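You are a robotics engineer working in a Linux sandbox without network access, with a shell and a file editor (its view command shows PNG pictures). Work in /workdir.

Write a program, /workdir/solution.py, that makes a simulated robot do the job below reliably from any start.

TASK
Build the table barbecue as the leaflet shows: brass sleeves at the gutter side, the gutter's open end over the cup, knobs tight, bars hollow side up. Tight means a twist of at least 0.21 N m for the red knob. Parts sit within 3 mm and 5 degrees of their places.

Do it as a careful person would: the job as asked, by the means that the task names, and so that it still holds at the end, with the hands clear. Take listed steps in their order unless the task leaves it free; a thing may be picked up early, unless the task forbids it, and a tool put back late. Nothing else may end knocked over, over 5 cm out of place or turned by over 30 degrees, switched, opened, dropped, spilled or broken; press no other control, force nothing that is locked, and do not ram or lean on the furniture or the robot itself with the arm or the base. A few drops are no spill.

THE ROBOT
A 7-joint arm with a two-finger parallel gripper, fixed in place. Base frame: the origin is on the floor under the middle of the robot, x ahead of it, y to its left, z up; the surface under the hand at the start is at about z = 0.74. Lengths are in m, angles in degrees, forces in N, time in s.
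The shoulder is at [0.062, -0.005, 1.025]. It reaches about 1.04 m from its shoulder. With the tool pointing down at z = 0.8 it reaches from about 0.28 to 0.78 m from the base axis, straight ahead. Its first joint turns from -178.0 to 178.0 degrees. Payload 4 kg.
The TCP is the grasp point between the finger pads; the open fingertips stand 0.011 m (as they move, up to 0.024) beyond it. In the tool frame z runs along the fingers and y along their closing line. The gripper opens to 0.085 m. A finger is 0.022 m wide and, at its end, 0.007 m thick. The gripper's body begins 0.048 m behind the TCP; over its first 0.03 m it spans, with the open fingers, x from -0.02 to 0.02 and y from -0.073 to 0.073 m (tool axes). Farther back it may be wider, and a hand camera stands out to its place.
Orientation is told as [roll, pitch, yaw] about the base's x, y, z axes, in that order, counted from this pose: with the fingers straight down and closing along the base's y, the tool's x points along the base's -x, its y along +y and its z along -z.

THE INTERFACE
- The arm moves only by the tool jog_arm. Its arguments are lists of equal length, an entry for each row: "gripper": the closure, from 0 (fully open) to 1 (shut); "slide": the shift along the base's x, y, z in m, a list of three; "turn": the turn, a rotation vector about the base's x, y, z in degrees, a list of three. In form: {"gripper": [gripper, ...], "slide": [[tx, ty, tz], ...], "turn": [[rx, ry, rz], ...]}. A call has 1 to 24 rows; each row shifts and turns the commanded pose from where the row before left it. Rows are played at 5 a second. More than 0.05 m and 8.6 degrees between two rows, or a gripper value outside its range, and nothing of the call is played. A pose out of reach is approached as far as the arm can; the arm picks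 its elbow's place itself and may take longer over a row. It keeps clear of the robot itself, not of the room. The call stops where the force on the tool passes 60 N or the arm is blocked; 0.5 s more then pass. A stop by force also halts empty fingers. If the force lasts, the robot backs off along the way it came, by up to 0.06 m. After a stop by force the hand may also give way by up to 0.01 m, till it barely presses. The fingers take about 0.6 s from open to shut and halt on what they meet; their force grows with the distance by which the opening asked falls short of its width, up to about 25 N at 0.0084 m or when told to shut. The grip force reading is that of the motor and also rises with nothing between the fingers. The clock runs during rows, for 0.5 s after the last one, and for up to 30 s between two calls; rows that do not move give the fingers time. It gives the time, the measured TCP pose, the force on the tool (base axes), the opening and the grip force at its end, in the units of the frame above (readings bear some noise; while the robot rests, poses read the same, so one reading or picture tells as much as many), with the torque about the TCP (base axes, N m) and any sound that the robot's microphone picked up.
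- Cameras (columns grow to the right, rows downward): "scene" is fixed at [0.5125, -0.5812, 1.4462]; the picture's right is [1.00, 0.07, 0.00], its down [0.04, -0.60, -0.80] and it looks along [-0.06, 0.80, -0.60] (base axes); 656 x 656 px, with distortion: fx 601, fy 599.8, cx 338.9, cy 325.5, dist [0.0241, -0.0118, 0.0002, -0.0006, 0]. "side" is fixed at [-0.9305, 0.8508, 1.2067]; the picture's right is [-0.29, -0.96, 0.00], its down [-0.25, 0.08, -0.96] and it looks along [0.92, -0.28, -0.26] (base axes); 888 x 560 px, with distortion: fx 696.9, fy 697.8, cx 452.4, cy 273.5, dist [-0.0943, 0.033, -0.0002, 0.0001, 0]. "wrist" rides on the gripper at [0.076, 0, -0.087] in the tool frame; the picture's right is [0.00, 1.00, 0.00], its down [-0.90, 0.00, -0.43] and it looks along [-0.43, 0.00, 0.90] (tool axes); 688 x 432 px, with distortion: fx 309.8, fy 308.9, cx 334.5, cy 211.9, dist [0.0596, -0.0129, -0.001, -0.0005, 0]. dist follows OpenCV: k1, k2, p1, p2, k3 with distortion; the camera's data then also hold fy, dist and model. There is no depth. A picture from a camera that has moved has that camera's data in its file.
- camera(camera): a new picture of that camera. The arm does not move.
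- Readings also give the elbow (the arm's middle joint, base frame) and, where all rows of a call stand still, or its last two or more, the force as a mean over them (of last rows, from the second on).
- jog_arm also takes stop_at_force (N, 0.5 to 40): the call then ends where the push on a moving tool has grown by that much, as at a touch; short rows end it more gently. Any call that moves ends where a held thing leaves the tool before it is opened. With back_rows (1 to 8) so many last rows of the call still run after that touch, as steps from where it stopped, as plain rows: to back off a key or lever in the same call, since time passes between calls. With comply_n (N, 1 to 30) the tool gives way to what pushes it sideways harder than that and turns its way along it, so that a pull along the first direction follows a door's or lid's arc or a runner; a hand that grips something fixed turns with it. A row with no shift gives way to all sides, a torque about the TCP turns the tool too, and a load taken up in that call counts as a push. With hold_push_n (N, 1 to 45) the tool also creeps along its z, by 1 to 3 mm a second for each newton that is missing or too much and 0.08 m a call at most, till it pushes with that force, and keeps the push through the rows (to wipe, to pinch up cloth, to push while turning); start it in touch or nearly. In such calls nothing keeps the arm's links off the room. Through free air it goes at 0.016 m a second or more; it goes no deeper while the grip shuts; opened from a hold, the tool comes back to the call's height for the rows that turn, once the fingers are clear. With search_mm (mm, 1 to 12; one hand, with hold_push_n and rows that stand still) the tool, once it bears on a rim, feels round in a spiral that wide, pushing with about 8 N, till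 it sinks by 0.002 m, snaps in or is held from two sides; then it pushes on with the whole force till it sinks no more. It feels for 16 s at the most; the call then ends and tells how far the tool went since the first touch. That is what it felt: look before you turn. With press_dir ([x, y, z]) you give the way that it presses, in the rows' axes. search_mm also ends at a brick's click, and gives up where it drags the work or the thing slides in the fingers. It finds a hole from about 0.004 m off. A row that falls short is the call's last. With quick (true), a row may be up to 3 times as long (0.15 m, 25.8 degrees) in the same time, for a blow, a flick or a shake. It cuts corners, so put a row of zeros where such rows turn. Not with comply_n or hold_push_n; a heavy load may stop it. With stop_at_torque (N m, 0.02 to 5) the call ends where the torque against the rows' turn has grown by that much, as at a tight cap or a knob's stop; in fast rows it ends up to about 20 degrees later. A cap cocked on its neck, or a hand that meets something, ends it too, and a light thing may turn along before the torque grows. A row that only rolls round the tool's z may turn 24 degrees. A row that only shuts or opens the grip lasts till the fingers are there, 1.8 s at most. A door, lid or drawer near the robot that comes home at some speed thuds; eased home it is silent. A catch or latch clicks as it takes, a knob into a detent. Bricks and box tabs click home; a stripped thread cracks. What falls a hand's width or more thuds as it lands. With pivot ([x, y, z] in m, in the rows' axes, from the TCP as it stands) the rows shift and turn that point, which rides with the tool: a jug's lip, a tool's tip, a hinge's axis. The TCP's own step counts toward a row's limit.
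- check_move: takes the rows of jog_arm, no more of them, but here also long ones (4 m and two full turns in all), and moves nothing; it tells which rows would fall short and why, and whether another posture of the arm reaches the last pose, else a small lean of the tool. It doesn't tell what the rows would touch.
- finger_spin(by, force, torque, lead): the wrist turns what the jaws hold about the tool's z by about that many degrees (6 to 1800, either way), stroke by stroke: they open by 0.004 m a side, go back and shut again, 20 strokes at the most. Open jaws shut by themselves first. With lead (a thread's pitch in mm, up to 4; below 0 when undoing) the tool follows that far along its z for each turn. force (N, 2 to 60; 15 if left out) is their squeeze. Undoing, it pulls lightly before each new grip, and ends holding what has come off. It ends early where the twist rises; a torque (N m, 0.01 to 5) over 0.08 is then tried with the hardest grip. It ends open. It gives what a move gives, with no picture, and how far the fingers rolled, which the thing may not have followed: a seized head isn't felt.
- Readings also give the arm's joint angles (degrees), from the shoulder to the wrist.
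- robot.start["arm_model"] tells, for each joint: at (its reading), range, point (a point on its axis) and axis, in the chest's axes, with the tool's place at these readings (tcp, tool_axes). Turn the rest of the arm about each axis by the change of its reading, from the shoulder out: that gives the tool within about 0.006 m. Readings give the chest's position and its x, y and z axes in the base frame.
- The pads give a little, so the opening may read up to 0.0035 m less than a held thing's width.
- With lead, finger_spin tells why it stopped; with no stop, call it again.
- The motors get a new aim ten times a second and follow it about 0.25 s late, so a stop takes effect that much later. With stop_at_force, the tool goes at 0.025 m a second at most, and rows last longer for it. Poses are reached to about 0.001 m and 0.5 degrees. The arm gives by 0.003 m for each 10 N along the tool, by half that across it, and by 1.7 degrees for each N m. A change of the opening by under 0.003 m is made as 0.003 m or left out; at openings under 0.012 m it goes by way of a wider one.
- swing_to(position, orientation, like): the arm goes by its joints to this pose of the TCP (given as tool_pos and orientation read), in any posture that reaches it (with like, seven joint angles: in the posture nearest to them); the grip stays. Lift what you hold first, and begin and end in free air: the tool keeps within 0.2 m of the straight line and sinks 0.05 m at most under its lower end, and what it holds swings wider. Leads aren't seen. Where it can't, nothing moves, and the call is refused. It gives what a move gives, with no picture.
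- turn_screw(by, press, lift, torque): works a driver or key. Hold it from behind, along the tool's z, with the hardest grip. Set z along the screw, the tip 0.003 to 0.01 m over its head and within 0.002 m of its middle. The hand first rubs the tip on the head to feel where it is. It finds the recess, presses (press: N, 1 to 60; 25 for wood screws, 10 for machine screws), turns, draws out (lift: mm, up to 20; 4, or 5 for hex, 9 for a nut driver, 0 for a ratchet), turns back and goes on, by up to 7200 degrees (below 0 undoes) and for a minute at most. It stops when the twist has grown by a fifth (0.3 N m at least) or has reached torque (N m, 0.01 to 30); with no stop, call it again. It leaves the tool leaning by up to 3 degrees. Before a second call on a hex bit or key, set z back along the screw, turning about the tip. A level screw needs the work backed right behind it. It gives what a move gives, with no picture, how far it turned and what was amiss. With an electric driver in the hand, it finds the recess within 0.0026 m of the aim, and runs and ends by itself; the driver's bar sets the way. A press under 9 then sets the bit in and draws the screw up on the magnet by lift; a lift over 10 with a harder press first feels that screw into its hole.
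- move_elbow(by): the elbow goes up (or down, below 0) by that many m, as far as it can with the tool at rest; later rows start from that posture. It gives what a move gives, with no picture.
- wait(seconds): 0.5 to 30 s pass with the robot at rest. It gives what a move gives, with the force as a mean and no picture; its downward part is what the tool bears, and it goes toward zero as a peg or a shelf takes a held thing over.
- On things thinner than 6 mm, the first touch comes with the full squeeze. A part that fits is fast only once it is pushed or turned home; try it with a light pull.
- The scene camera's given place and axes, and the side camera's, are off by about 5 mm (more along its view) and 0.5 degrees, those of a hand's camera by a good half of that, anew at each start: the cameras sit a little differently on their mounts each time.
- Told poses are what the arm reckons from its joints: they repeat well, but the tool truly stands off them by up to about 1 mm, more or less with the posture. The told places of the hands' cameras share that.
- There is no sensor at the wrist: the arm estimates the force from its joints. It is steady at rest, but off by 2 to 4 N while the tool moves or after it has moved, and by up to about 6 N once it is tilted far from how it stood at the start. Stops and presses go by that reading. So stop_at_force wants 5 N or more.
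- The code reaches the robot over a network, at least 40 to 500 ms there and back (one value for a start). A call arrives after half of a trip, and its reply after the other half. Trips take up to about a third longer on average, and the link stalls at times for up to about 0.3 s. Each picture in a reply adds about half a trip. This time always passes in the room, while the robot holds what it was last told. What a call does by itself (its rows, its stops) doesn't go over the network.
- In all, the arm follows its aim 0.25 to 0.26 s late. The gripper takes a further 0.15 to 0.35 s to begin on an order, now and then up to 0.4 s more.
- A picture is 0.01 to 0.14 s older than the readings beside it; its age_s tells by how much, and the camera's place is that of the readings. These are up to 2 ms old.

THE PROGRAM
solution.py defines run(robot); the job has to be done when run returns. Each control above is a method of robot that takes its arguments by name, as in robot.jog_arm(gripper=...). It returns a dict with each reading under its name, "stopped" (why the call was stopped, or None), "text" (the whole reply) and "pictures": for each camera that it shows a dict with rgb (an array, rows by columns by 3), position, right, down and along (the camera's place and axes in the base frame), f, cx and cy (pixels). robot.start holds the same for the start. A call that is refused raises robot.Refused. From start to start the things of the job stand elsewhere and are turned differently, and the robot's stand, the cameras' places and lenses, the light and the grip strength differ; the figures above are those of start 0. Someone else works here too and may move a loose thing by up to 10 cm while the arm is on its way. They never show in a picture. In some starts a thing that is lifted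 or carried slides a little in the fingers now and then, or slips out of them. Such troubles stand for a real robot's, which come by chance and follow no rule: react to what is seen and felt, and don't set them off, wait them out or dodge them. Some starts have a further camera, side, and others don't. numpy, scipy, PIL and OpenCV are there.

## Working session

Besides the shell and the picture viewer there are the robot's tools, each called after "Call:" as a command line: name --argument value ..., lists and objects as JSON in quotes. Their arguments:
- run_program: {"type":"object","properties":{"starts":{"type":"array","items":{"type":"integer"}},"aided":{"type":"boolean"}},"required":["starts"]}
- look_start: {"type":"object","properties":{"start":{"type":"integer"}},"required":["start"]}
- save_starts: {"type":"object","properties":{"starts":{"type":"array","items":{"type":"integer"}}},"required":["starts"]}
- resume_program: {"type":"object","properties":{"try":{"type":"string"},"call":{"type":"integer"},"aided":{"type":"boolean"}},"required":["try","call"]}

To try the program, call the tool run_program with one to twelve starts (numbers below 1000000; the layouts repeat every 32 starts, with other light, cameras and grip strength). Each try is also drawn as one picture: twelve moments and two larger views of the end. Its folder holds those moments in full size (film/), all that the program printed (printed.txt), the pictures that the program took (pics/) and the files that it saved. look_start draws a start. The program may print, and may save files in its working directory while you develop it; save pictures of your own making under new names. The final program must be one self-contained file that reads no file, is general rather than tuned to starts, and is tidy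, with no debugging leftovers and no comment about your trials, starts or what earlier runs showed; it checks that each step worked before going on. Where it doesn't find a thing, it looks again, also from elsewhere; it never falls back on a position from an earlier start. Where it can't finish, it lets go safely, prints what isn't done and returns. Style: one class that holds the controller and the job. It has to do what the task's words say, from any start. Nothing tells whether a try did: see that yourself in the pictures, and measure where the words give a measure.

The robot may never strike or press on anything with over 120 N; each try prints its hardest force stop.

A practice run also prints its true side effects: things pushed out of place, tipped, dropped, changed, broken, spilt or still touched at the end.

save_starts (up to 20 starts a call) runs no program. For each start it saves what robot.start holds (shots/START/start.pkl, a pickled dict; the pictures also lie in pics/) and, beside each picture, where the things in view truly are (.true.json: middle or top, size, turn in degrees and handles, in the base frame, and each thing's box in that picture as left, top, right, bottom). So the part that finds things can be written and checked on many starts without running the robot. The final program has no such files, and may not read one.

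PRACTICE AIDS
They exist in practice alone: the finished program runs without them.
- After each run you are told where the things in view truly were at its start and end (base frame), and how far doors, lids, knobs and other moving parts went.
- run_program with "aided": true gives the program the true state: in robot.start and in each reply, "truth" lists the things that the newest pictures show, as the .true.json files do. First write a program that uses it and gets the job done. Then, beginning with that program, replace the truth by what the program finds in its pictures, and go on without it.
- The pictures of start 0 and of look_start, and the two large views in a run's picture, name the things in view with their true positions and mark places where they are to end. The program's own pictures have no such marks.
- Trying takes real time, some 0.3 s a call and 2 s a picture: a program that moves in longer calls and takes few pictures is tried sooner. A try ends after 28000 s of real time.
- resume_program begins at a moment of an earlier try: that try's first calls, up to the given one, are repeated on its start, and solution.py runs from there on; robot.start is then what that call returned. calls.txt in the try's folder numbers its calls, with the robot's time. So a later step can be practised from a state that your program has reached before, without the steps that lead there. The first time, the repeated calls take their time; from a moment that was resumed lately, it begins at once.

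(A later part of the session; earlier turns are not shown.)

```bash
cd /workdir && cat src/40_arm.py src/50_survey.py
```

```text
    # ------------------------------------------------------------------ arm

    def hand_pose(self, position, yaw, lean=(0, 0, 0)):
        """The tool pose with the fingers down, turned by yaw and then leant by a rotation vector."""
        turn = Rot.from_rotvec(lean) * Rot.from_euler('z', yaw)
        return self.pose(position, turn=turn.as_matrix() @ FINGERS_DOWN)

    def yaw_and_lean(self, T):
        axis = np.cross(-UP, T[:3, 2])
        size = np.linalg.norm(axis)
        lean = axis * math.atan2(size, -T[2, 2]) / max(size, 1e-9)
        return self.yaw_of(Rot.from_rotvec(-lean).as_matrix() @ T[:3, :3] @ FINGERS_DOWN), lean

    def bearing(self, position):
        return math.atan2(position[1] - self.shoulder[1], position[0] - self.shoulder[0])

    def wrist_turn(self, T):
        """About the last joint's angle (rad) at a tool pose; 0 has the camera away from the robot."""
        return wrap(self.yaw_and_lean(T)[0] - self.bearing(T[:3, 3]) + math.pi)

    def stretch(self, T):
        """The distance from the shoulder to the wrist at a tool pose."""
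        return np.linalg.norm(T[:3, 3] - HAND_LENGTH * T[:3, 2] - self.shoulder)

    def reachable(self, T):
        return STRETCH[0] < self.stretch(T) < STRETCH[1] and abs(self.wrist_turn(T)) < WRIST_TURN

    def note(self, reply):
        """Keeps a reply's readings; where the arm stopped or fell short, it is aimed where it is."""
        self.state = reply
        turn = Rot.from_euler('xyz', reply['orientation'], degrees=True).as_matrix() @ FINGERS_DOWN
        self.tool = self.pose(reply['tool_pos'] + self.bias, turn=turn)
        self.width = reply['gripper_width']
        if reply['stopped'] or self.aim is None or not self.near(self.tool, self.aim, 12 * MM, 4):
            self.aim = self.tool.copy()
        return reply

    def near(self, A, B, distance, degrees):
        return np.linalg.norm(A[:3, 3] - B[:3, 3]) < distance and self.angle_between(A, B) < degrees

    def within_reach(self, T):
        """A tool pose, moved level towards or away from the shoulder as far as it takes to reach it."""
        wrist = T[:3, 3] - HAND_LENGTH * T[:3, 2] - self.shoulder
        out = math.hypot(wrist[0], wrist[1])
        allowed = math.sqrt(max(np.clip(np.linalg.norm(wrist), *STRETCH) ** 2 - wrist[2] ** 2, 0))
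        return self.shifted(T, (allowed / out - 1) * wrist * (1, 1, 0))

    def path(self, start, goal, pace):
        """Poses from start to goal, pace (m) apart at most, round the shoulder and clear of the wrist's stop."""
        (yaw0, lean0), (yaw1, lean1) = self.yaw_and_lean(start), self.yaw_and_lean(goal)
        lean0, lean1 = Rot.from_euler('z', -yaw0).apply(lean0), Rot.from_euler('z', -yaw1).apply(lean1)
        p0, p1 = start[:3, 3], goal[:3, 3]
        sweep = wrap(self.bearing(p1) - self.bearing(p0))
        wrist = self.wrist_turn(start)
        if abs(wrist) > 2.4:
            joint = self.state['joint angles'][6] * DEG
            wrist = joint + wrap(wrist - joint) if self.angle_between(start, self.tool) < 10 else wrist
        turn = self.wrist_turn(goal) - wrist + sweep
        if self.angle_between(start, goal) < 12 and abs(sweep) < 0.2:
            turn = wrap(yaw1 - yaw0)
        r0, r1 = (np.linalg.norm((p - self.shoulder)[:2]) for p in (p0, p1))
        length = math.hypot(np.linalg.norm(p1 - p0), 0.3 * sweep * max(r0, r1) * (abs(sweep) > 0.5))
        n = max(1, math.ceil(length / pace - 1e-6), math.ceil((abs(turn) + np.linalg.norm(lean1 - lean0)) / (8 * DEG)))
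        poses = []
        for t in np.arange(1, n + 1) / n:
            p = p0 + t * (p1 - p0)
            if abs(sweep) > 0.5:
                a, r = self.bearing(p0) + t * sweep, r0 + t * (r1 - r0)
                p[:2] = self.shoulder[:2] + r * np.array([math.cos(a), math.sin(a)])
            yaw = yaw0 + t * turn
            poses.append(self.hand_pose(p, yaw, Rot.from_euler('z', yaw).apply(lean0 + t * (lean1 - lean0))))
        return poses

    def room(self, T):
        """The clearance of the hand, and of what it holds, at a tool pose."""
        things = self.things(but=self.held and self.held.part)
        least = self.clearance(self.hand_shape(self.width), T, things)
        if self.held:
            least = min(least, self.clearance(self.shapes[self.held.part.kind], T @ self.held.grip, things))
        return least

    def travel(self, goal):
        """Goes to a pose through free air. True if it got there, with what it held."""
        pace = 0.03 if self.held else 0.04
        for _ in range(2):
            if not self.near(self.tool, self.aim, 2 * MM, 1):
                self.aim = self.tool.copy()
            stop = self.move(*self.route(goal, 0.6 * pace), pace=pace)
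            if stop: self.log('NOTE travel', stop[:60], np.round(self.state['joint angles']))  # dev
            if self.held and not self.holding():
                return False
            if not stop:
                return True
            self.rise(0.03)
            self.straighten()
        return False

    def straighten(self):
        """Brings a twisted arm into its plain posture, with the elbow up; it does so high over the table."""
        joints = self.state['joint angles']
        if joints[1] > 0 and abs(joints[2]) < 50 and abs(joints[4]) < 80 and joints[5] > 0:
            return
        self.rise(max(TABLE + 0.33 - self.tool[2, 3], 0.0))
        bearing, wrist = self.bearing(self.tool[:3, 3]), float(np.clip(joints[6], -120, 120))
        position = [*(self.shoulder[:2] + 0.4 * np.array([math.cos(bearing), math.sin(bearing)])), TABLE + 0.33]
        yaw = wrap(bearing - math.pi + wrist * DEG) / DEG
        try:
            self.note(self.robot.swing_to(position=position, orientation=[0, 0, yaw],
                                          like=[bearing / DEG, 20, 0, 85, 0, 75, wrist]))
        except self.robot.Refused:
            self.log('NOTE swing refused')  # dev
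            return
        self.aim = self.tool.copy()
        self.log('NOTE straightened', np.round(joints), np.round(self.state['joint angles']), self.state['stopped'])  # dev

    def detour(self, goal, pace):
        """Poses round the base to a goal over it, since a small part is lost if it falls into the tray; or None."""
        (x0, y0, _), (x1, y1, _) = self.apply(np.linalg.inv(self.base.pose), [self.aim[:3, 3], goal[:3, 3]])
        if abs(x1) > 0.17 or abs(y1) > 0.1 or (abs(x0) < 0.17 and abs(y0) < 0.13):
            return None
        side, front = math.copysign(0.21, x1), -0.18
        corners = [(-side, front)] * bool(x0 / side < 0 and y0 > -0.13) + [(side, front)] * bool(x0 / side < 0.85)
        line = self.apply(self.base.pose, [(x, y, 0) for x, y in [(x0, y0), *corners, (side, y1), (x1, y1)]])[:, :2]
        marks = np.r_[0, np.cumsum(np.linalg.norm(np.diff(line, axis=0), axis=1))]
        way = [self.aim.copy()] + self.path(self.aim, goal, pace * np.linalg.norm((goal - self.aim)[:3, 3]) / marks[-1])
        for T, mark in zip(way, np.linspace(0, marks[-1], len(way))):
            T[:2, 3] = [np.interp(mark, marks, values) for values in line.T]
        return way

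    def route(self, goal, pace):
        """Poses that lead up as far as it takes, low over all that stands in the way, and straight down to a goal.

        A held part stays as low as it can, so that a fall would do little harm.
        """
        small = self.held and KINDS[self.held.part.kind].round
        way = small and self.detour(goal, pace) or [self.aim] + self.path(self.aim, goal, pace)
        if self.held:
            way[:-1] = [self.shifted(T, min(self.aim[2, 3] - T[2, 3], 0.0) * UP) for T in way[:-1]]
        rises = []
        for T in way:
            rise = 0.0
            while rise < 0.2 and self.room(self.within_reach(self.shifted(T, rise * UP))) < 0.016:
                rise += 0.008
            rises.append(T[2, 3] + rise)
        steps = np.arange(len(way))
        heights = [np.max(rises - (0.025 if self.held else 0.012) * np.maximum(np.abs(steps - k) - 2, 0)) for k in steps]
        heights = np.maximum([T[2, 3] for T in way], np.minimum(heights, max(rises)))
        way = [self.within_reach(self.shifted(T, (z - T[2, 3]) * UP)) for T, z in zip(way, heights)]
        return [way[0], *way, way[-1], goal]

    def rise(self, height, **options):
        return self.move(self.within_reach(self.shifted(self.aim, height * UP)), **options)

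    def play(self, poses, **options):
        """Sends poses as rows; returns why the arm stopped, or None."""
        for k in range(0, len(poses), 24):
            chain = [self.aim] + poses[k:k + 24]
            steps = list(zip(chain, chain[1:]))
            self.aim = chain[-1]
            self.note(self.robot.jog_arm(
                gripper=[self.closure] * len(steps),
                slide=[(b[:3, 3] - a[:3, 3]).tolist() for a, b in steps],
                turn=[Rot.from_matrix(b[:3, :3] @ a[:3, :3].T).as_rotvec(degrees=True).tolist() for a, b in steps],
                **options))
            if self.trace: self.log('      jog', len(steps), ((self.tool - chain[-1])[:3, 3] / MM).round(1), 'moved', ((chain[-1] - chain[0])[:3, 3] / MM).round(1), '%.2f' % self.angle_between(self.tool, chain[-1]), self.state['stopped'])  # dev
            if self.state['stopped'] or self.aim is not chain[-1]:
                return self.state['stopped'] or 'fell short'
        return None

    def move(self, *goals, pace=0.04, **options):
        poses = []
        for goal in goals:
            poses += self.path(poses[-1] if poses else self.aim, goal, pace)
        return self.play(poses, **options)

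    @staticmethod
    def shifted(T, shift):
        T = T.copy()
        T[:3, 3] += shift
        return T

    def set_opening(self, width):
        self.closure = float(np.clip(1 - width / FULL_OPENING, 0, 1))
        self.play([self.aim])

    def settle(self, goal, tolerance, **options):
        """Brings the measured pose onto a goal nearby. False if something stopped it."""
        if self.move(self.shifted(goal, (self.aim - self.tool)[:3, 3]), pace=0.01, **options):
            return False
        for _ in range(3):
            if self.near(self.tool, goal, tolerance, 0.2):
                break
            error = Rot.from_matrix(goal[:3, :3] @ self.tool[:3, :3].T).as_rotvec()
            turn = Rot.from_rotvec(0.7 * error).as_matrix() @ self.aim[:3, :3]
            self.move(self.pose(self.aim[:3, 3] + 0.7 * (goal - self.tool)[:3, 3], turn=turn))
        return True

    def look(self, camera='wrist'):
        picture = self.robot.camera(camera=camera)['pictures'][camera]
        if camera != 'wrist':
            return self.view_of(picture)
        self.match_readings(picture['position'])
        return self.view_of(picture, self.width)

    def match_readings(self, camera):
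        """Splits the way from the tool's reading to the camera's told place into the mount and a fixed bias."""
        self.sightings.append(np.c_[self.tool[:3, :3], np.eye(3), np.array(camera) - self.state['tool_pos']])
        rows = np.vstack(self.sightings + [0.3 * np.eye(3, 7, 3)])
        self.mount[:3, 3], self.bias = np.linalg.lstsq(rows[:, :6], rows[:, 6], rcond=None)[0].reshape(2, 3)
        self.tool[:3, 3] = self.state['tool_pos'] + self.bias

    def viewpoint(self, target, height, turn=0.0):
        """A tool pose, height (m) over the table, that has a point in the clear middle of the wrist picture."""
        bearing, out = self.bearing(target), np.linalg.norm((target - self.shoulder)[:2])
        away = np.array([math.cos(bearing), math.sin(bearing), 0])
        lean = np.clip((out - 0.38) / 0.3, 0, 1.3) * 25 * DEG * (1 if abs(turn) < 1 else 0.4)
        T = self.hand_pose([0, 0, TABLE + height], bearing - math.pi + turn, lean * np.cross(away, UP))
        eye = T @ self.mount
        ray = eye[:3, :3] @ [0, -0.12, 1]
        seen = eye[:3, 3] + ray * (target[2] - eye[2, 3]) / ray[2]
        return self.within_reach(self.shifted(T, (target - seen) * (1, 1, 0)))

    def look_at(self, target, height, turn=0.0):
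        goal = self.viewpoint(np.asarray(target), height, turn)
        self.travel(goal) if self.leaflet else self.move(goal)
        return self.look()

    def views_of(self, target):
        """Wrist pictures of a point from three sides."""
        self.closure = 0.0
        turns = [60, 0, -60][::1 if self.wrist_turn(self.aim) > 0 else -1]
        return [self.look_at(target, 0.22, turn * DEG) for turn in turns]

    # ------------------------------------------------------------------ survey

    def guess_base(self, views, xs, ys):
        """The best fit of the base within xs and ys (m, robot's frame), or None."""
        fits = [self.fit(self.shapes['base'], guess.pose @ self.pose(yaw=flip), views,
                         [0.02, 0.02, 0.003, 0.004, 0.004, 0.05], reaches=(10, 7, 5, 4, 3, 2))
                for guess in self.candidates('base', views, self.pose(TABLE * UP), xs, ys, 3) for flip in (0, math.pi)]
        best = max(fits, key=lambda fit: fit.share * min(fit.seen, 400), default=None)
        self.log('guess', [round(f.share, 2) for f in fits])  # dev
        return self.pose([*best.pose[:2, 3], TABLE], self.yaw_of(best.pose)) if best and best.share > 0.26 else None

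    def measure_base(self, rough):
        """Looks at the base from five sides, which also tells how the wrist camera sits. True if it was there."""
        turns = [130, 60, 0, -60, -130][::1 if self.wrist_turn(self.aim) > 0 else -1]
        views = [self.look_at(rough[:3, 3] + 0.03 * UP, 0.2, turn * DEG) for turn in turns]
        x, y = rough[:2, 3]
        guesses = self.candidates('base', views, self.pose(TABLE * UP), (x - 0.12, x + 0.12), (y - 0.12, y + 0.12), 1)
        results, known = [], self.mount_error
        for T in [guess.pose @ self.pose(yaw=flip) for guess in guesses for flip in (0, math.pi)]:
            self.mount_error = np.eye(4)
            fit = self.fit(self.shapes['base'], T, views, [0.01, 0.01, 0, 0, 0, 0.03],
                           [Obj(kind=part.kind, pose=T @ part.place.local) for part in self.parts if part.place],
                           (10, 8, 6, 5, 4, 3, 2, 2, 1.5), mount=True)
            front = fit.hits[fit.local[:, 1] < -0.1]
            results.append((front.mean(), fit, self.mount_error))
            self.log('base', fit.share, front.mean(), self.show(fit.pose, np.eye(4)), self.show(self.mount_error, np.eye(4)))  # dev
        _, fit, self.mount_error = max(results, key=lambda result: result[0], default=(0, None, known))
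        if fit is None or fit.share < 0.5:
            self.mount_error = known
            return None
        self.note_base(fit.pose)
        return views

    def note_base(self, T):
        """Takes a new pose of the base; the parts in place go along."""
        self.base = Obj(kind='base', pose=self.pose([*T[:2, 3], TABLE], self.yaw_of(T)))
        for part in self.parts:
            if part.place:
                part.pose = self.base.pose @ part.place.local

    def follow_base(self, views):
        """Checks in pictures of it that the base has not shifted, and follows it if it has."""
        fit = self.fit(self.shapes['base'], self.base.pose, views, [0.004, 0.004, 0, 0, 0, 0.01], self.parts,
                       (10, 8, 6, 4, 3, 2))
        self.log('NOTE follow', fit.share, self.show(fit.pose))  # dev
        if fit.share < 0.35:
            self.find_base(self.look('scene'))
        elif not self.near(fit.pose, self.base.pose, 1.5 * MM, 0.3):
            self.note_base(fit.pose)

    def find_base(self, scene):
        """Finds the base, by the scene camera or else by a sweep of the wrist camera. Returns the views of it."""
        area = (-0.2, 1.0), (-0.9, 0.9)
        rough = self.guess_base([scene], *area)
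        views = rough is not None and self.measure_base(rough)
        if not views:
            sweep = [self.look_at([*(self.shoulder[:2] + 0.55 * np.array([math.cos(a), math.sin(a)])), TABLE], 0.3)
                     for a in np.arange(-60, 91, 30) * DEG]
            rough = self.guess_base(sweep, *area)
            views = rough is not None and self.measure_base(rough)
        return views

    def table_views(self, turn=0.0):
        """Wrist pictures that cover the table."""
        spots = [(-0.46, -0.08), (-0.28, -0.15), (0, -0.22), (0.28, -0.15), (0.47, -0.08), (0.32, 0.08)]
        spots = self.apply((self.table or self.base).pose, np.c_[spots, np.zeros(len(spots))])
        if np.linalg.norm(spots[0] - self.aim[:3, 3]) > np.linalg.norm(spots[-1] - self.aim[:3, 3]):
            spots = spots[::-1]
        return [self.look_at(spot, 0.26, turn) for spot in spots]

    def survey(self):
        """Finds the base, the leaflet, the table and the parts. False without the base."""
        self.set_opening(FULL_OPENING)
        self.straighten()
        views = self.find_base(self.view_of(self.robot.start['pictures']['scene']))
        if not views:
            return False
        views += self.table_views()
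        self.measure_table(views)
        self.find_leaflet(self.look('scene'), views)
        if not self.rescan(views, self.table.bounds):
            self.look_again(turns=(-70, 0))
        for part in self.parts:  # dev
            self.log(part.kind, self.show(part.pose))  # dev
        return True

    def on_its_foot(self, T):
        """Whether a part at pose T stands level on the table."""
        return abs(T[2, 3] - TABLE) < 0.002 and T[2, 2] > math.cos(3 * DEG)

    def rests_on_table(self, part):
        if not KINDS[part.kind].round:
            return self.on_its_foot(part.pose)
        return self.apply(part.pose, self.shapes[part.kind].skin)[:, 2].min() < TABLE + 0.003

    def rescan(self, views, bounds):
        """Forgets the parts on the table within bounds (table's frame) and finds them anew. True if none is missing."""
        def within(part):
            at = self.apply(np.linalg.inv(self.table.pose), part.pose[:3, 3])[:2]
            return self.rests_on_table(part) and (at > bounds[0]).all() and (at < bounds[1]).all()

        self.parts = [part for part in self.parts if not within(part)]
        self.find_parts(views, *(bounds + [[-0.01], [0.01]]).T)
        self.log('rescan', {kind: self.missing(kind) for kind in list(KINDS)[1:] if self.missing(kind)})  # dev
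        return not any(self.missing(kind) for kind in list(KINDS)[1:])

    def look_again(self, turns=(0, -70)):
        """Goes over the whole table, from one side after another while a part is missing."""
        self.closure = 0.0
        views = []
        for turn in turns:
            views += self.table_views(turn * DEG)
            if self.rescan(views, self.table.bounds):
                return

    def heights(self, points, things):
        """The height of what lies under points, leaving the posts out."""
        heights = np.full(len(points), TABLE)
        for thing in things:
            for solid in self.shapes[thing.kind].solids:
                if thing is not self.base or solid.rod is None:
                    planes = solid.planes @ np.linalg.inv(thing.pose)
                    slopes = np.where(np.abs(planes[:, 2]) < 1e-6, 1e-6, planes[:, 2])
                    z = -(points[:, :2] @ planes[:, :2].T + planes[:, 3]) / slopes
                    top, bottom = z[:, slopes > 0].min(1), z[:, slopes < 0].max(1)
                    heights = np.where(top > bottom, np.maximum(heights, top), heights)
        return heights

    def dropped(self, kind, T, things):
        """The pose in which a part would come to rest if let down from T."""
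        T = self.pose(T[:3, 3], self.yaw_of(T))
        length, width = np.array(KINDS[kind].size) * MM * (0.3 if KINDS[kind].round else 0.49)
        x, y = (grid.ravel() for grid in np.meshgrid(np.linspace(-length, length, 41), (-width, 0, width)))
        heights = self.heights(self.apply(T, np.c_[x, y, 0 * x]), things)
        slopes = np.zeros(1) if KINDS[kind].round else np.linspace(-0.5, 0.5, 101)
        middles = (heights - slopes[:, None] * x).max(1)
        best = np.argmin(middles + 1e-4 * np.abs(slopes))
        T[2, 3] = middles[best]
        return T @ self.nudge([0, 0, 0, 0, -math.atan(slopes[best]), 0])

    def find_askew(self, kind, last, place, views):
        """The pose of a part that has come to rest near where it last was, or at its place; else None."""
        things, steps = self.things(), np.arange(-3, 4) * 0.01
        if KINDS[kind].round:
            starts = [self.pose([x, y, 0]) for x in steps for y in steps]
        else:
            starts = [self.pose([x, y, 0], yaw * DEG) for x in steps[1::2] for y in steps for yaw in (-5, 0, 5)]
        starts = [self.dropped(kind, last @ T, things) for T in starts]
        starts += [self.shifted(place, z * UP) for z in (0, 0.005, 0.01) if self.near(last, place, 0.08, 180)]
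        shape, free = self.shapes[kind], [0.006, 0.006, 0.004, 0.1, 0.05, 0.05 * (not KINDS[kind].round)]
        rough = sorted((self.fit(shape, T, views, free, things, (9, 5)) for T in starts), key=lambda fit: -fit.hits.sum())
        fits = [self.fit_part(kind, fit.pose, views, free, things, (5, 3, 2, 1.5), 0.02) for fit in rough[:6]]
        self.log('NOTE askew', ['%.2f/%d' % (fit.share, fit.seen) for fit in fits[:3]])  # dev
        fits = [fit for fit in fits if fit.share > 0.5 and fit.seen > 80
                and not any(self.overlap(kind, fit.pose, part) for part in self.parts if part.kind == kind)]
        return max(fits, key=lambda fit: fit.hits.sum()).pose if fits else None

    def search(self, part, last, step):
        """Finds a part again that was last known at a pose. Returns it if it lies askew or on the base."""
        self.parts = [other for other in self.parts if other is not part]
        spot = np.array([*last[:2, 3], self.heights(last[None, :3, 3], self.things())[0]])
        views = self.views_of(spot)
        if np.linalg.norm(spot - self.base.pose[:3, 3]) < 0.2:
            self.follow_base(views)
        pose = self.find_askew(part.kind, last, self.base.pose @ step.local, views)
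        askew = pose is not None and pose[2, 3] > TABLE + 0.003
        if askew:
            self.log('NOTE found askew', self.show(pose))  # dev
            part.pose = self.gutter_way(pose, views, self.things()) if part.kind == 'gutter' else pose
            self.parts.append(part)
        middle = self.apply(np.linalg.inv(self.table.pose), spot)[:2]
        if not self.rescan(views, np.clip([middle - 0.13, middle + 0.13], *self.table.bounds)):
            self.look_again()
        return part if askew else None
```

```bash
cd /workdir && cat src/60_plan.py src/70_handle.py
```

```text
    # ------------------------------------------------------------------ planning

    @staticmethod
    def grip_width(kind):
        return KINDS[kind].size[1] * MM

    def grip_pose(self, kind, pitch, cant=0.0):
        """The tool in a part's frame: the camera towards +x, the fingers pitched that way and canted about x."""
        width = self.grip_width(kind)
        height = max(KINDS[kind].tips * MM, (width / 2 + 0.0115) * abs(math.sin(cant)) + 1.5 * MM) + 0.011 * math.sin(pitch)
        tips = self.pose([(self.shapes[kind].high[2] - height) / 2 * math.tan(pitch), 0, height],
                         turn=Rot.from_euler('x', cant).as_matrix())
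        return tips @ self.hand_pose([0, 0, 0], math.pi, (0, -pitch, 0)) @ self.pose([0, 0, -self.tip_length(width)])

    def turnings(self, kind, T):
        """The poses at which a part looks as it does at T."""
        yaws = np.arange(0, 360, 15) if KINDS[kind].round else (0,) if kind == 'gutter' else (0, 180)
        return [T @ self.pose(yaw=yaw * DEG) for yaw in yaws]

    def strain(self, T, rise):
        """How awkward a tool pose, and the one that lies rise (m) over it, are for the arm; inf out of reach."""
        stretches = [self.stretch(T), self.stretch(self.shifted(T, rise * UP))]
        turn = abs(self.wrist_turn(T))
        if min(stretches) < STRETCH[0] or max(stretches) > STRETCH[1] or turn > WRIST_TURN:
            return math.inf
        inward = -T[:2, 2] @ (T[:2, 3] - self.shoulder[:2]) / np.linalg.norm(T[:2, 3] - self.shoulder[:2])
        if inward > 0.12 + max(0, 0.55 - max(stretches)) * 2.5:
            return math.inf
        return (max(0, max(stretches) - 0.69) / 0.03 + max(0, 0.32 - min(stretches)) / 0.06
                + 0.2 * (turn / WRIST_TURN) ** 2 + max(0, turn - 120 * DEG))

    def crowding(self, hand, T, things):
        """A cost for how near the hand at T comes to things; inf where it touches one, or the table."""
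        if self.clearance(hand, T, []) < MM or self.clearance(hand, T, [self.leaflet], table=False) < 0.015:
            return math.inf
        room = self.clearance(hand, T, things, table=False)
        return max(0, 1 - room / 0.008) ** 2 if room > 0 else math.inf

    def best_hold(self, kind, poses, grip, rise, things, spare):
        """Of poses of a part, the one that the hand can best hold with a grip: (cost, pose)."""
        hand = self.hand_shape(self.grip_width(kind) + spare)
        best = (math.inf, None)
        for cost, T in sorted(((self.strain(T @ grip, rise), T) for T in poses), key=lambda entry: entry[0]):
            if cost >= best[0]:
                break
            best = min(best, (cost + self.crowding(hand, T @ grip, things), T), key=lambda entry: entry[0])
        return best

    def stroke(self, foot, grip, things):
        """The best clockwise stroke of the hand about an upright knob: its cost, first yaw and length (rad)."""
        hand, step = self.hand_shape(KNOB_ROOM), 10 * DEG
        yaws = self.bearing(foot) + np.arange(13, -14, -1) * step
        tools = [self.pose(foot, yaw) @ grip for yaw in yaws]
        free = [self.strain(T, 0.015) < 1.0 and self.crowding(hand, T, things) < math.inf for T in tools]
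        options = [((18 - n) / 9 + abs(k + n / 2 - 13) / 50, yaws[k], n * step)
                   for n in range(5, 19) for k in range(len(yaws) - n) if all(free[k:k + n + 1])]
        return min(options, default=(math.inf, 0.0, 0.0))

    def place_pose(self, kind, place):
        """A place of the leaflet, in the base's frame."""
        turn = Rot.from_euler('yz', [-BAR_SLOPE, math.pi / 2]) if kind == 'bar' else Rot.identity()
        return self.pose(np.array(place) * MM, turn=turn.as_matrix())

    def rolled(self, kind, T, roll):
        """A pose, tipped about its front lower edge by roll (rad) so that its top comes towards the gutter's side."""
        turn = Rot.from_rotvec(roll * self.base.pose[:3, 0]).as_matrix() @ T[:3, :3]
        return self.pose(T[:3, 3] + self.grip_width(kind) / 2 * math.sin(roll) * UP, turn=turn)

    def best_release(self, step, grip, things):
        """The best pose in which to bring a part to a step's place with a grip: (cost, pose, roll)."""
        place = self.base.pose @ step.local
        if step.kind == 'knob' and step.listed:
            cost, yaw, _ = self.stroke(place[:3, 3] + THREAD_LENGTH * UP, grip, things)
            return cost, self.pose(place[:3, 3], yaw), 0.0
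        best = (math.inf, None, 0.0)
        for roll in np.arange(MOST_ROLL.get(step.kind, 0) * step.listed + 1) * DEG:
            if roll / (3 * DEG) < best[0]:
                poses = [self.rolled(step.kind, T, roll) for T in self.turnings(step.kind, place)]
                cost, goal = self.best_hold(step.kind, poses, grip, step.entry + 0.008, things, 0.006)
                best = min(best, (cost + roll / (3 * DEG), goal, roll), key=lambda entry: entry[0])
        return best

    def plan(self, part, step):
        """The best way to take a part and to bring it to a step's place with one grip, or None.

        Only a part that is merely put down elsewhere may be gripped at a cant.
        """
        kind, things = part.kind, self.things(but=part)
        cants = (0,) if step.listed or KINDS[kind].round else (0, 8, -8, 15, -15, 22, -22, 28, -28)
        grips = [(abs(pitch - KINDS[kind].pitch) / 40 + abs(cant) / 8, pitch, cant, way)
                 for pitch in range(0, 46, 5) for cant in cants for way in ((0, 180) if kind == 'gutter' else (0,))]
        best = Obj(cost=math.inf)
        for cost, pitch, cant, way in sorted(grips):
            grip = self.pose(yaw=way * DEG) @ self.grip_pose(kind, pitch * DEG, cant * DEG)
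            taking, source = self.best_hold(kind, self.turnings(kind, part.pose), grip, 0.03, things, 0.008)
            if cost + taking < best.cost:
                placing, goal, roll = self.best_release(step, grip, things)
                if cost + taking + placing < best.cost:
                    best = Obj(cost=cost + taking + placing, part=part, step=step, grip=grip, cant=cant, roll=roll,
                               pitch=pitch,  # dev
                               way_round=np.linalg.inv(part.pose) @ source, goal=np.linalg.inv(self.base.pose) @ goal)
        return best if best.cost < math.inf else None

    def free_spots(self, part):
        """Steps that would put a part on a free piece of the table within easy reach, the nearest first."""
        kind, things = part.kind, self.things(but=part)
        frame = np.linalg.inv(self.base.pose) @ self.table.pose
        spots = [frame @ self.pose([x, y, 0], yaw * DEG)
                 for x in np.arange(-0.5, 0.51, 0.025) for y in np.arange(-0.3, 0.11, 0.025)
                 for yaw in ((0,) if KINDS[kind].round else range(0, 360 if kind == 'gutter' else 180, 30))]

        def effort(local):
            at = (self.base.pose @ local)[:3, 3]
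            return 3 * abs(np.linalg.norm((at - self.shoulder)[:2]) - 0.52) + np.linalg.norm(at - part.pose[:3, 3])

        for local in sorted(spots, key=effort):
            T = self.base.pose @ local
            if (self.on_table(self.apply(T, self.shapes[kind].skin), 0.025).all()
                    and self.clearance(self.shapes[kind], T, things, table=False) > 0.019):
                yield Obj(kind=kind, local=local, entry=0.002, listed=False)

    @staticmethod
    def ready(part, T, planner):
        """Whether a planner would find a plan if a part lay at pose T."""
        lying, part.pose = part.pose, T
        plan = planner()
        part.pose = lying
        return plan is not None

    def plan_halfway(self, part, step):
        """A plan that puts a part down where it can be gripped better for a step, or None."""
        for _, spot in zip(range(30), self.free_spots(part)):
            plan = self.plan(part, spot)
            if plan and self.ready(part, self.base.pose @ spot.local, lambda: self.plan(part, step)):
                return plan
        return None

    def righting_grip(self, kind, tilts, side, lean):
        """The tool in a round part's frame, with the fingertips just clear of the table at both of two tilts.

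        At the last tilt the hand is pitched by lean (degrees); side (1 or -1) tells which way round it is.
        """
        pitch = (tilts[-1] + side * lean) * DEG
        tips = self.hand_pose(WAISTS[kind] * MM * UP, math.pi * (side > 0), (0, -pitch, 0))
        for rest in [self.resting(kind, tilt) for tilt in tilts] * 4:
            corner = rest @ tips
            tips = self.shifted(tips, (0.003 + 0.011 * abs(corner[2, 0]) - corner[2, 3]) * rest[2, :3])
        return tips @ self.pose([0, 0, -self.tip_length(self.grip_width(kind))])

    def plan_righting(self, part, relay=True):
        """A plan that turns a toppled round part towards upright by up to 90 degrees, or lays it ready for that; or None."""
        kind, things, lying = part.kind, self.things(but=part), part.pose
        tilt = self.tilt_of(kind, lying)
        turn = min(tilt, 90)
        sources = self.turnings(kind, lying) if tilt == 180 else [lying] + [self.end_for_end(kind, lying)] * ('sleeve' in kind)
        ways = [(tilt - turn, side, lean) for side in (1, -1) for lean in range(-35, 56, 10) if -35 <= lean - side * turn <= 55]
        ways += [(tilt, side, lean) for side in (1, -1) for lean in (0, 20, 40, 55) if relay]
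        plans = []
        for new, side, lean in ways:
            grip = self.righting_grip(kind, (tilt, new), side, lean)
            cost, source = self.best_hold(kind, sources, grip, 0.03, things, 0.008)
            cost += max(abs(lean), abs(lean - side * (tilt - new))) / 200
            if cost < (math.inf if relay else 0.75):
                plans.append(Obj(cost=cost + 0.9 * (new == tilt), part=part, grip=grip, cant=0, roll=0.0, tilt=new,
                                 pitch=lean,  # dev
                                 way_round=np.linalg.inv(lying) @ source))
        for plan in sorted(plans, key=lambda plan: plan.cost):
            for _, plan.step in zip(range(25), self.free_spots(part)):
                at = (self.base.pose @ plan.step.local)[:3, 3]
                yaws = self.bearing(at) + np.array([-105, -90, 90, 105] if plan.tilt % 180 else range(0, 360, 15)) * DEG
                goals = [self.pose(at, yaw) @ self.resting(kind, plan.tilt) for yaw in yaws]
                cost, goal = self.best_hold(kind, goals, plan.grip, 0.03, things, 0.006)
                if cost < 0.8 and (plan.tilt != tilt or self.ready(part, goal, lambda: self.plan_righting(part, False))):
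                    plan.goal = plan.step.local = np.linalg.inv(self.base.pose) @ goal
                    return plan
        return None

    def choose(self, step):
        """The plan for a step. A part that lies askew comes first, and one grip is better than two."""
        loose = [part for part in self.parts if part.kind == step.kind and part.place is None]
        plan = next(filter(None, (self.plan_righting(part) for part in loose if self.tilt_of(part.kind, part.pose))), None)
        if plan:
            return plan
        loose = [part for part in loose if not self.tilt_of(part.kind, part.pose)]
        for parts in ([part for part in loose if not self.on_its_foot(part.pose)], loose):
            plan = min(filter(None, (self.plan(part, step) for part in parts)), default=None,
                       key=lambda plan: plan.cost + 0.5 * np.linalg.norm((self.base.pose @ step.local - plan.part.pose)[:3, 3]))
            plan = plan or next(filter(None, (self.plan_halfway(part, step) for part in parts)), None)
            if plan:
                return plan
        return None

    # ------------------------------------------------------------------ taking and placing

    def recheck(self, part, view, slack, slide=0.0):
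        """Fits a part anew where it was last seen. True if it is still there."""
        others = self.things(but=part)
        standing = KINDS[part.kind].round and not self.tilt_of(part.kind, part.pose) and not self.held
        fit = self.fit_lying(part.kind, part.pose, [view], others, slack, (8, 5, 3, 2, 1.5), slide)
        ends = self.ends_match(part.kind, fit.pose, [view], others) if slide and not KINDS[part.kind].round else 0.0
        self.log('  recheck', fit.share, fit.seen, self.show(fit.pose, part.pose), ends)  # dev
        if fit.share < (0.48 if standing else 0.36) or fit.seen < 40 or ends < -4:
            return False
        part.pose = fit.pose
        return True

    def holding(self):
        return self.held is not None and abs(self.width - self.grip_width(self.held.part.kind)) < 0.005

    def take(self, plan):
        """Grips a part as planned and lifts it. True if it is in the hand."""
        part, width = plan.part, self.grip_width(plan.part.kind)

        def tool_for(rise):
            return self.shifted(part.pose @ plan.way_round @ plan.grip, rise * UP)

        self.closure = 0.0
        if not (self.travel(self.within_reach(tool_for(0.11))) and self.recheck(part, self.look(), 0.004, 0.012)):
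            return False
        self.closure = 1 - (width + 0.008) / FULL_OPENING
        rise = (self.apply(part.pose, self.shapes[part.kind].skin)[:, 2].max() + 0.007
                - self.apply(tool_for(0), self.hand_shape(width).skin)[:, 2].min())
        if self.move(tool_for(rise), pace=0.025) or not self.recheck(part, self.look(), 0.002):
            return False
        self.settle(tool_for(rise), 0.6 * MM)
        gap = self.lower(tool_for(0), 0.003 if plan.cant else 0.0)
        self.log('  down', gap / MM, self.show(self.tool, tool_for(0)), self.state['force'])  # dev
        if gap > 0.003:
            return False
        self.set_opening(width - 0.012)
        self.log('  shut', self.width / MM, self.state['gripper_force'], self.state['force'])  # dev
        part.pose = part.pose @ plan.way_round
        grip = np.linalg.inv(plan.grip)
        self.held = Obj(part=part, grip=grip)
        if not self.holding():
            return False
        if KINDS[part.kind].round:
            self.recheck(part, self.look(), 0.002)
        grip[::2, 3] = (np.linalg.inv(self.tool) @ part.pose)[::2, 3]
        stop = self.rise(0.02, pace=0.01) if self.rests_on_table(part) else self.rise(0.04, pace=0.012, stop_at_force=14)
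        self.log('  lifted', stop, self.width / MM, self.state['force'], self.state['ft_torque'])  # dev
        return not stop and self.holding()

    def lower(self, goal, past):
        """Goes straight down till the tool is past (m) under a goal's height, or bears. Returns how far over it it is."""
        for _ in range(4):
            height = self.tool[2, 3]
            if height - goal[2, 3] < 0.5 * MM - past:
                break
            stop = self.move(self.shifted(self.aim, (goal[2, 3] - past - height) * UP), pace=0.003, stop_at_force=8)
            if not stop or self.tool[2, 3] > height - 0.7 * MM or self.tool[2, 3] < goal[2, 3] + MM:
                break
        return self.tool[2, 3] - goal[2, 3]

    def see_held(self, view):
        """Checks how the part sits in the hand, and follows a slide. False if it is gone."""
        if not self.holding():
            return False
        kind, T = self.held.part.kind, view.tool @ self.held.grip
        sunk = [0.0001, 0.0005, 0.004, 0.005, 0.005, 0] if KINDS[kind].round else [0.002, 0.0004, 0.002, 0.005, 0.04, 0.004]
        reaches = (10, 6, 4, 3, 2)
        fit = max((self.fit_part(kind, self.shifted(T, -drop * UP), [view], sunk, (), reaches, 0.008)
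                   for drop in (0, 0.004, 0.008)), key=lambda fit: fit.share)
        if KINDS[kind].round:
            pushed = self.fit_part(kind, fit.pose, [view], [0.002, 0.001, 0.002, 0.05, 0.1, 0], (), reaches)
            fit = pushed if pushed.share > fit.share + 0.12 else fit
        before, after = (self.project(view, self.apply(P, fit.local)) for P in (T, fit.pose))
        moved = np.linalg.norm(after - before, axis=1).mean() if fit.seen else 0.0
        self.log('  held', fit.share, fit.seen, self.show(fit.pose, T), 'px', moved, '' if KINDS[kind].round else self.ends_match(kind, fit.pose, [view]))  # dev
        if fit.share > 0.35:
            seen = fit.pose if moved > 2.5 else self.shifted(T, min((fit.pose - T)[2, 3], 0.0) * UP)
            self.held.grip = np.linalg.inv(view.tool) @ seen
        return True

    def see_base(self, views):
        """The base's pose as it shows from here; None if it is not where it stood."""
        others = [part for part in self.parts if not (self.held and part is self.held.part)]
        if self.held:
            others.append(Obj(kind=self.held.part.kind, pose=views[-1].tool @ self.held.grip))
        fit = self.fit(self.shapes['base'], self.base.pose, views, [0.001, 0.001, 0.0005, 0.0005, 0.0005, 0.001],
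                       others, (6, 4, 3, 2))
        self.log('  base', fit.share, fit.seen, self.show(fit.pose))  # dev
        return fit.pose if fit.share > 0.28 or fit.seen < 100 else None

    def tool_at(self, plan, base, rise):
        """The tool pose that has the held part rise (m) over its planned goal."""
        return self.shifted(base @ plan.goal, rise * UP) @ np.linalg.inv(self.held.grip)

    def bring(self, plan):
        """Carries the held part to just over its place. Returns the base's pose as seen there, or None."""
        step, base = plan.step, self.base.pose
        if not self.travel(self.within_reach(self.tool_at(plan, base, step.entry + 0.02))):
            return None
        for rise, tolerance in ((0.008, 1.0), (0.004, 0.3 * MM)):
            view = self.look()
            if not self.see_held(view):
                return None
            base = self.see_base([view]) if step.listed else base
            if base is None or not self.settle(self.tool_at(plan, base, step.entry + rise), tolerance, stop_at_force=15):
                self.log('NOTE bring', self.state['stopped'])  # dev
                return None
        self.log('  over', self.show(self.tool @ self.held.grip, base @ plan.goal), self.state['force'])  # dev
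        return self.shifted(base, (TABLE - base[2, 3]) * UP)

    def bear(self, **options):
        """Lets the held part sink till it bears; with search_mm it feels round for its post."""
        self.play([self.aim] * 3, hold_push_n=8, press_dir=[0, 0, -1], **options)
        self.log('  felt' if options else '  borne', self.state['force'], self.state['stopped'], [t for t in self.state['text'].split('\n') if 'went' in t])  # dev
        self.aim = self.tool.copy()

    def set_in(self, plan, base):
        """Sets the held part down from over its place. True if it went in."""
        step, rest, past = plan.step, 0.0, 0.0025
        if step.kind == 'knob' and step.listed:
            rest = THREAD_LENGTH
        elif step.kind == 'rail' and plan.roll > 5 * DEG:
            # A tipped rail would bind farther down the posts; let go here, it rights itself and slides down.
            tip = plan.roll
            rest, past = step.entry - ((9.3 * math.cos(tip) - 7.6) / math.sin(tip) + 9 * math.sin(tip)) * MM, 0.0

        def gap():
            self.log('  set', (self.tool - self.tool_at(plan, base, rest))[2, 3] / MM, self.show(self.tool @ self.held.grip, base @ plan.goal), self.state['force'], self.state['stopped'])  # dev
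            return (self.tool - self.tool_at(plan, base, rest))[2, 3]

        self.lower(self.tool_at(plan, base, rest), past)
        if gap() < 0.0018 or not step.listed or not self.see_held(self.look()):
            return self.holding()
        self.bear()
        if step.kind in ON_POSTS and gap() > max(0.0018, step.entry - rest - 0.006):
            self.bear(search_mm=3.5)
        if gap() > 0.006:
            self.lower(self.tool_at(plan, base, rest), past)
            if gap() > 0.0028:
                self.bear()
        return self.holding() and gap() < 0.0028

    def put(self, plan):
        """Brings the held part to its place and sets it in. True if it went in."""
        for _ in range(3):
            base = self.bring(plan)
            if base is None:
                return False
            if self.set_in(plan, base):
                return True
            if not self.holding():
                return False
            self.move(self.tool_at(plan, base, plan.step.entry + 0.012), pace=0.01)
        return False

    def put_aside(self):
        """Puts the held part down on a free piece of the table. True if it stands there."""
        part, grip = self.held.part, np.linalg.inv(self.held.grip)
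        for _, spot in zip(range(60), self.free_spots(part)):
            cost, goal, _ = self.best_release(spot, grip, self.things(but=part))
            if cost < math.inf:
                part.pose = goal
                return self.put(Obj(step=spot, roll=0.0, goal=np.linalg.inv(self.base.pose) @ goal))
        return False

    def let_go(self, spare=0.006):
        """Opens a little, and draws the hand up and away."""
        if self.held:
            self.set_opening(min(max(self.width, self.grip_width(self.held.part.kind)) + spare, FULL_OPENING))
        self.held = None
        self.rise(0.035, pace=0.015)
        self.closure = 0.0
        self.rise(0.065)

    def misfit(self, part, local, views):
        """How far a part is from a pose of the base's frame, as a share of what is allowed; inf if it does not show."""
        base, others = self.see_base(views), self.things(but=part)
        if base is None:
            return math.inf
        want = base @ local
        fit = self.fit_part(part.kind, want, views, [0.002, 0.002, 0.001, 0.02, 0.01, 0.01], others, slide=0.01)
        self.log('  placed', fit.share, fit.seen, self.show(fit.pose, want), '' if KINDS[part.kind].round else self.ends_match(part.kind, fit.pose, views, others))  # dev
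        if fit.share < 0.42 or fit.seen < 30:
            return math.inf
        part.pose = fit.pose
        if part.kind == 'gutter' and self.angle_between(self.gutter_way(fit.pose, views, others), fit.pose) > 90:
            part.pose = fit.pose @ self.pose(yaw=math.pi)
        return max(np.linalg.norm((part.pose - want)[:3, 3]) / (3 * MM), self.angle_between(part.pose, want) / 5)

    def inspect(self, part, local):
        """Like misfit; where one picture leaves doubt, it looks from three sides."""
        part.pose = self.base.pose @ local
        misfit = self.misfit(part, local, [self.look()])
        if misfit > 0.6:
            part.pose = self.base.pose @ local
            views = self.views_of(part.pose[:3, 3])
            self.follow_base(views)
            misfit = self.misfit(part, local, views)
        return misfit
```

```bash
cd /workdir && cat src/80_knobs.py src/90_job.py; cat dev/build.py dev/cond.py
```

```text
    # ------------------------------------------------------------------ knobs

    def turn_about(self, foot, angle, sink=0.0):
        """Turns the hand clockwise about the upright through a point, sinking by sink (m); the grip moves first."""
        n = max(1, math.ceil(abs(angle) / (8.4 * DEG)))
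        about = self.pose(foot + (self.aim - self.tool)[:3, 3])
        local = np.linalg.inv(about) @ self.aim
        return self.play([about @ self.pose(-t * sink * UP, -t * angle) @ local for t in np.arange(n + 1) / n])

    def start_thread(self, plan):
        """Gives the held knob its first stroke. Returns how far (rad) it has yet to go."""
        seat = (self.base.pose @ plan.goal)[:3, 3]
        _, _, length = self.stroke(seat + THREAD_LENGTH * UP, plan.grip, self.things(but=plan.part))
        self.turn_about((self.tool @ self.held.grip)[:3, 3], length, THREAD_LEAD * length + 0.5 * MM)
        self.log('  first stroke', length / DEG, self.show(self.tool @ self.held.grip, self.base.pose @ plan.step.local), self.state['force'], self.state['stopped'])  # dev
        return THREAD_LENGTH / THREAD_LEAD - length

    def see_knob(self, part, seat):
        """Fits a knob on its post, with its height over the seat; None if it does not show."""
        view, free, others = self.look(), [0.001, 0.001, 0.002, 0.005, 0.005], self.things(but=part)
        fit = max((self.fit_part('knob', self.pose(seat + z * UP), [view], free, others) for z in (0, 0.004, 0.008)),
                  key=lambda fit: fit.share)
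        fit.height = fit.pose[2, 3] - seat[2]
        self.log('  knob', fit.share, self.show(fit.pose, self.pose(seat)), 'ridge %.1f' % (fit.ridge % RIDGE / DEG))  # dev
        return fit if fit.share > 0.33 else None

    def try_knob(self, seat, squeeze, ridges):
        """Turns the fingers over so many of a knob's ridges and loads the next. Returns the twist and the grip force."""
        self.closure = 1 - squeeze / FULL_OPENING
        self.turn_about(seat, ridges * RIDGE)
        loaded = []
        for _ in range(3):
            self.turn_about(seat, 4 * DEG)
            loaded.append(self.state['ft_torque'][2])
        force = self.state['gripper_force']
        self.set_opening(KNOB_ROOM)
        self.log('    twist', '%.2f' % (max(loaded) - self.state['ft_torque'][2]), self.state['ft_torque'][2], np.round(loaded, 2), squeeze / MM, force)  # dev
        return max(loaded) - self.state['ft_torque'][2], force

    def tighten(self, part, step, left):
        """Screws a started knob home by about left (rad). True if it stays still under a twist over the one asked.

        The squeeze is kept moderate, so that the fingers ride over the ridges before the thread takes harm.
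        """
        things, seat = self.things(but=part), (self.base.pose @ step.local)[:3, 3]
        seat[:2] = (seat[:2] + part.pose[:2, 3]) / 2
        grips = [self.grip_pose('knob', pitch * DEG) for pitch in range(0, 46, 5)]
        (cost, first, room), grip = min(((self.stroke(seat, grip, things), grip) for grip in grips),
                                        key=lambda entry: entry[0][0])

        def foot():
            return seat + max(left, 0) * THREAD_LEAD * UP

        self.closure = 1 - KNOB_ROOM / FULL_OPENING
        if cost == math.inf or not self.travel(self.within_reach(self.pose(foot() + 0.025 * UP, first) @ grip)):
            return False
        squeeze, force, ridge, twists = 0.0215, KNOB_GRIP, None, []
        for _ in range(2 * int(left / room) + 24):
            self.settle(self.pose(foot(), first) @ grip, 0.8 * MM)
            if left > 0:
                angle = min(room, left + RIDGE)
                self.closure = 1 - squeeze / FULL_OPENING
                stop = self.turn_about(foot(), angle, THREAD_LEAD * min(angle, left))
                self.log('    stroke %.0f w %.1f' % (angle / DEG, self.width / MM), self.show(self.tool @ np.linalg.inv(grip), self.pose(foot())), self.state['force'], self.state['ft_torque'], stop)  # dev
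                left, force = left - angle, self.state['gripper_force']
            else:
                seen = self.see_knob(part, seat)
                if seen is None or seen.height > 0.007:
                    return False
                if seen.height > 0.003:
                    left, ridge = (seen.height - MM) / THREAD_LEAD, None
                    continue
                if ridge is None or abs(wrap((seen.ridge - ridge) * 12)) > 12 * 4 * DEG:
                    twists = []
                elif len(twists) > 1 and np.mean(twists) > 1.25 * TIGHT or len(twists) > 4:
                    return np.mean(twists) > TIGHT
                ridge, lost = seen.ridge, (first - seen.ridge) % RIDGE
                self.turn_about(seat, lost)
                squeeze = max(squeeze + 0.25 * MM * (force - KNOB_GRIP), 0.016)
                twist, force = self.try_knob(seat, squeeze, 2 if room - lost > 2.5 * RIDGE else 1)
                twists.append(twist)
            self.closure = 1 - KNOB_ROOM / FULL_OPENING
            self.turn_about(foot(), wrap(self.yaw_of(self.tool @ np.linalg.inv(grip)) - first + room / 2) - room / 2)
        return False

    # ------------------------------------------------------------------ the job

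    def install(self, step):
        """Does one step of the leaflet. True if its part is in place."""
        for tries in range(12):
            plan = self.choose(step)
            if plan is None:
                self.log('NO PLAN', step.kind)  # dev
                if tries > 2:
                    break
                self.look_again()
                continue
            part = plan.part
            self.straighten()
            self.log('STEP', step.kind, self.show(plan.goal, np.eye(4)), 'pitch', plan.pitch, 'roll', round(plan.roll / DEG), 'cost', plan.cost, 'from', self.show(part.pose))  # dev
            taken = self.take(plan)
            if taken and self.put(plan):
                if self.finish(plan, 0.85 if tries < 3 else 1.0):
                    return True
                continue
            self.log('FAILED', self.width / MM, self.state['stopped'], 'held at', self.held and self.show(self.tool @ self.held.grip))  # dev
            aside = taken and self.holding() and self.put_aside()
            last = self.tool @ self.held.grip if self.held else part.pose
            self.let_go()
            self.tell(part.kind)  # dev
            place = self.base.pose @ step.local
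            if aside:
                self.follow_base(self.views_of(place[:3, 3]))
            elif self.search(part, last, step) and self.near(part.pose, place, 0.004, 181) and step.kind != 'knob':
                if self.inspect(part, step.local) < 0.85:
                    part.pose, part.place = self.base.pose @ step.local, step
                    return True
        return False

    def finish(self, plan, allowed):
        """Lets go of a part that went in, tightens a knob, and checks the outcome. True if the step is done."""
        part, step = plan.part, plan.step
        screwed = step.kind == 'knob' and step.listed
        left = self.start_thread(plan) if screwed else 0.0
        self.let_go(0.006 + 0.04 * math.sin(plan.roll))
        if not step.listed:
            part.pose = self.base.pose @ step.local
            return False
        misfit = self.inspect(part, self.shifted(step.local, left * THREAD_LEAD * UP))
        if screwed and misfit < 1.5:
            step.slack = not self.tighten(part, step, left)
            self.log('  tight', not step.slack)  # dev
            self.let_go()
            misfit = self.inspect(part, step.local)
        if misfit < allowed:
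            part.pose, part.place = self.base.pose @ step.local, step
        elif misfit > 2:
            self.search(part, part.pose, step)
        if misfit >= allowed: self.log('NOTE misfit', misfit); self.tell(part.kind)  # dev
        return misfit < allowed

    def final_check(self):
        """Looks the barbecue over, and counts a part as loose again that has left its place."""
        views = self.views_of(self.base.pose[:3, 3] + 0.06 * UP)
        self.follow_base(views)
        for part in [part for part in self.parts if part.place and part.kind in ('cup', 'gutter', 'bar')]:
            step = part.place
            if self.misfit(part, step.local, views) > 1:
                self.look_at((self.base.pose @ step.local)[:3, 3], 0.2)
                if self.inspect(part, step.local) > 1.2:
                    part.place = None
                    self.search(part, part.pose, step)
                    continue
            part.pose = self.base.pose @ step.local

    def open_steps(self):
        return [step for step in self.steps if not any(part.place is step for part in self.parts)]

    def build(self):
        """Does the leaflet's steps in their order, as far as it gets."""
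        if not self.survey():
            return
        for _ in range(2):
            for step in self.open_steps():
                done = self.install(step)
                self.after(step, done)  # dev
                if not done:
                    return
            self.final_check()
            if not self.open_steps():
                return

    def withdraw(self):
        """Puts down what it holds, and takes the hand clear."""
        if self.holding():
            self.put_aside()
        if self.held:
            self.let_go()
        self.closure = 0.0
        self.rise(max(TABLE + 0.28 - self.tool[2, 3], 0.0))

    def run(self):
        for stage in (self.build, self.withdraw):
            try:
                stage()
            except self.robot.Refused as refusal:
                print('The robot refused a move:', refusal)
        if self.base is None:
            print('Not done: the base of the barbecue was not found.')
        for step in self.open_steps() if self.base else []:
            print('Not done: step %d, the %s is not in its place.' % (step.number, step.kind))
        for step in self.steps:
            if step.slack:
                print('Not done: step %d, the knob could not be proved tight.' % step.number)
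import glob,sys,os
def source(upto=99):
    return ''.join(open(f).read() for f in sorted(glob.glob('/workdir/src/*.py')) if int(os.path.basename(f)[:2])<=upto)
def module(upto=99):
    import types
    m=types.ModuleType('sol'); open('/tmp/sol_dev.py','w').write(source(upto)); exec(compile(source(upto),'/tmp/sol_dev.py','exec'),m.__dict__); return m
import sys,re
# one line a step
def short(l):
    l=l[7:].strip(); l=re.sub(r'\.(\d)\d+',r'.\1',l) if l.startswith(('set','down','over')) else l
    return l
for d in sys.argv[1:]:
    print('==',d); out=''
    L=open('/workdir/runs/%s/log.txt'%d).read().split('\n'); on=False
    for l in L:
        w=l.split()
        if len(w)<2: continue
        k=w[1]; nums=re.findall(r'-?\d+\.?\d*',l[7:])
        if k=='STEP':
            on=True; print(out); m=re.search(r'STEP (.*?) \[(\S+) (\S+).*pitch (\d+) roll (\d+)',l); out='%s %s p%s r%s:'%(w[0].split('.')[0],m[1][:6],m[4],m[5])
        elif not on: continue
        elif k=='recheck': out+=' rc%s'%w[2][1:4]+('(%s,%s)'%(nums[2],nums[3]) if abs(float(nums[2]))+abs(float(nums[3]))>3.5 else '')
        elif k=='held':
            px=float(w[w.index('px')+1]); out+=' h%s'%w[2][1:4]+('(%s,%s,%s|%s)'%(nums[2],nums[3],nums[4],nums[6]) if px>2.5 else '')
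        elif k=='base' and on: out+=' B(%s,%s,%s|%s)'%(nums[2],nums[3],nums[4],nums[7]) if max(abs(float(x)) for x in nums[2:5])>1.5 or float(nums[0])<.5 else ''
        elif k=='set': out+='' if out.endswith(' set%.1f'%float(w[2])) else ' set%.1f'%float(w[2])
        elif k=='down': out+=' down%.1f'%float(w[2]) if abs(float(w[2]))>1.5 else ''
        elif k=='placed': out+=' P%s(%s,%s,%s|%.1f,%.1f,%.1f)'%(w[2][1:4],*nums[2:5],*map(float,nums[5:8]))+(' e%.0f'%float(nums[8]) if len(nums)>8 else '')
        elif k in('lifted','carried'): out+=' '+l[7:].strip()[:70] if w[2]!='None' else ''
        elif k=='twist': out+=' t%s'%nums[0]
        elif k=='knob' and 'ridge' in l: out+=' k%s/%s'%(nums[3],w[-1])
        elif k=='first': out+=' first%s'%nums[3]
        elif k in('tight','FAILED','NO','rescan','felt','borne'): out+=' '+l[7:].strip()[:60 if k not in('felt','borne') else 4]
        elif k=='stroke' and w[-1]!='None': out+=' STOP'
        elif k in ('NOTE',): out+=' <'+l[7:].strip()[5:90]+'>'
    print(out)
```

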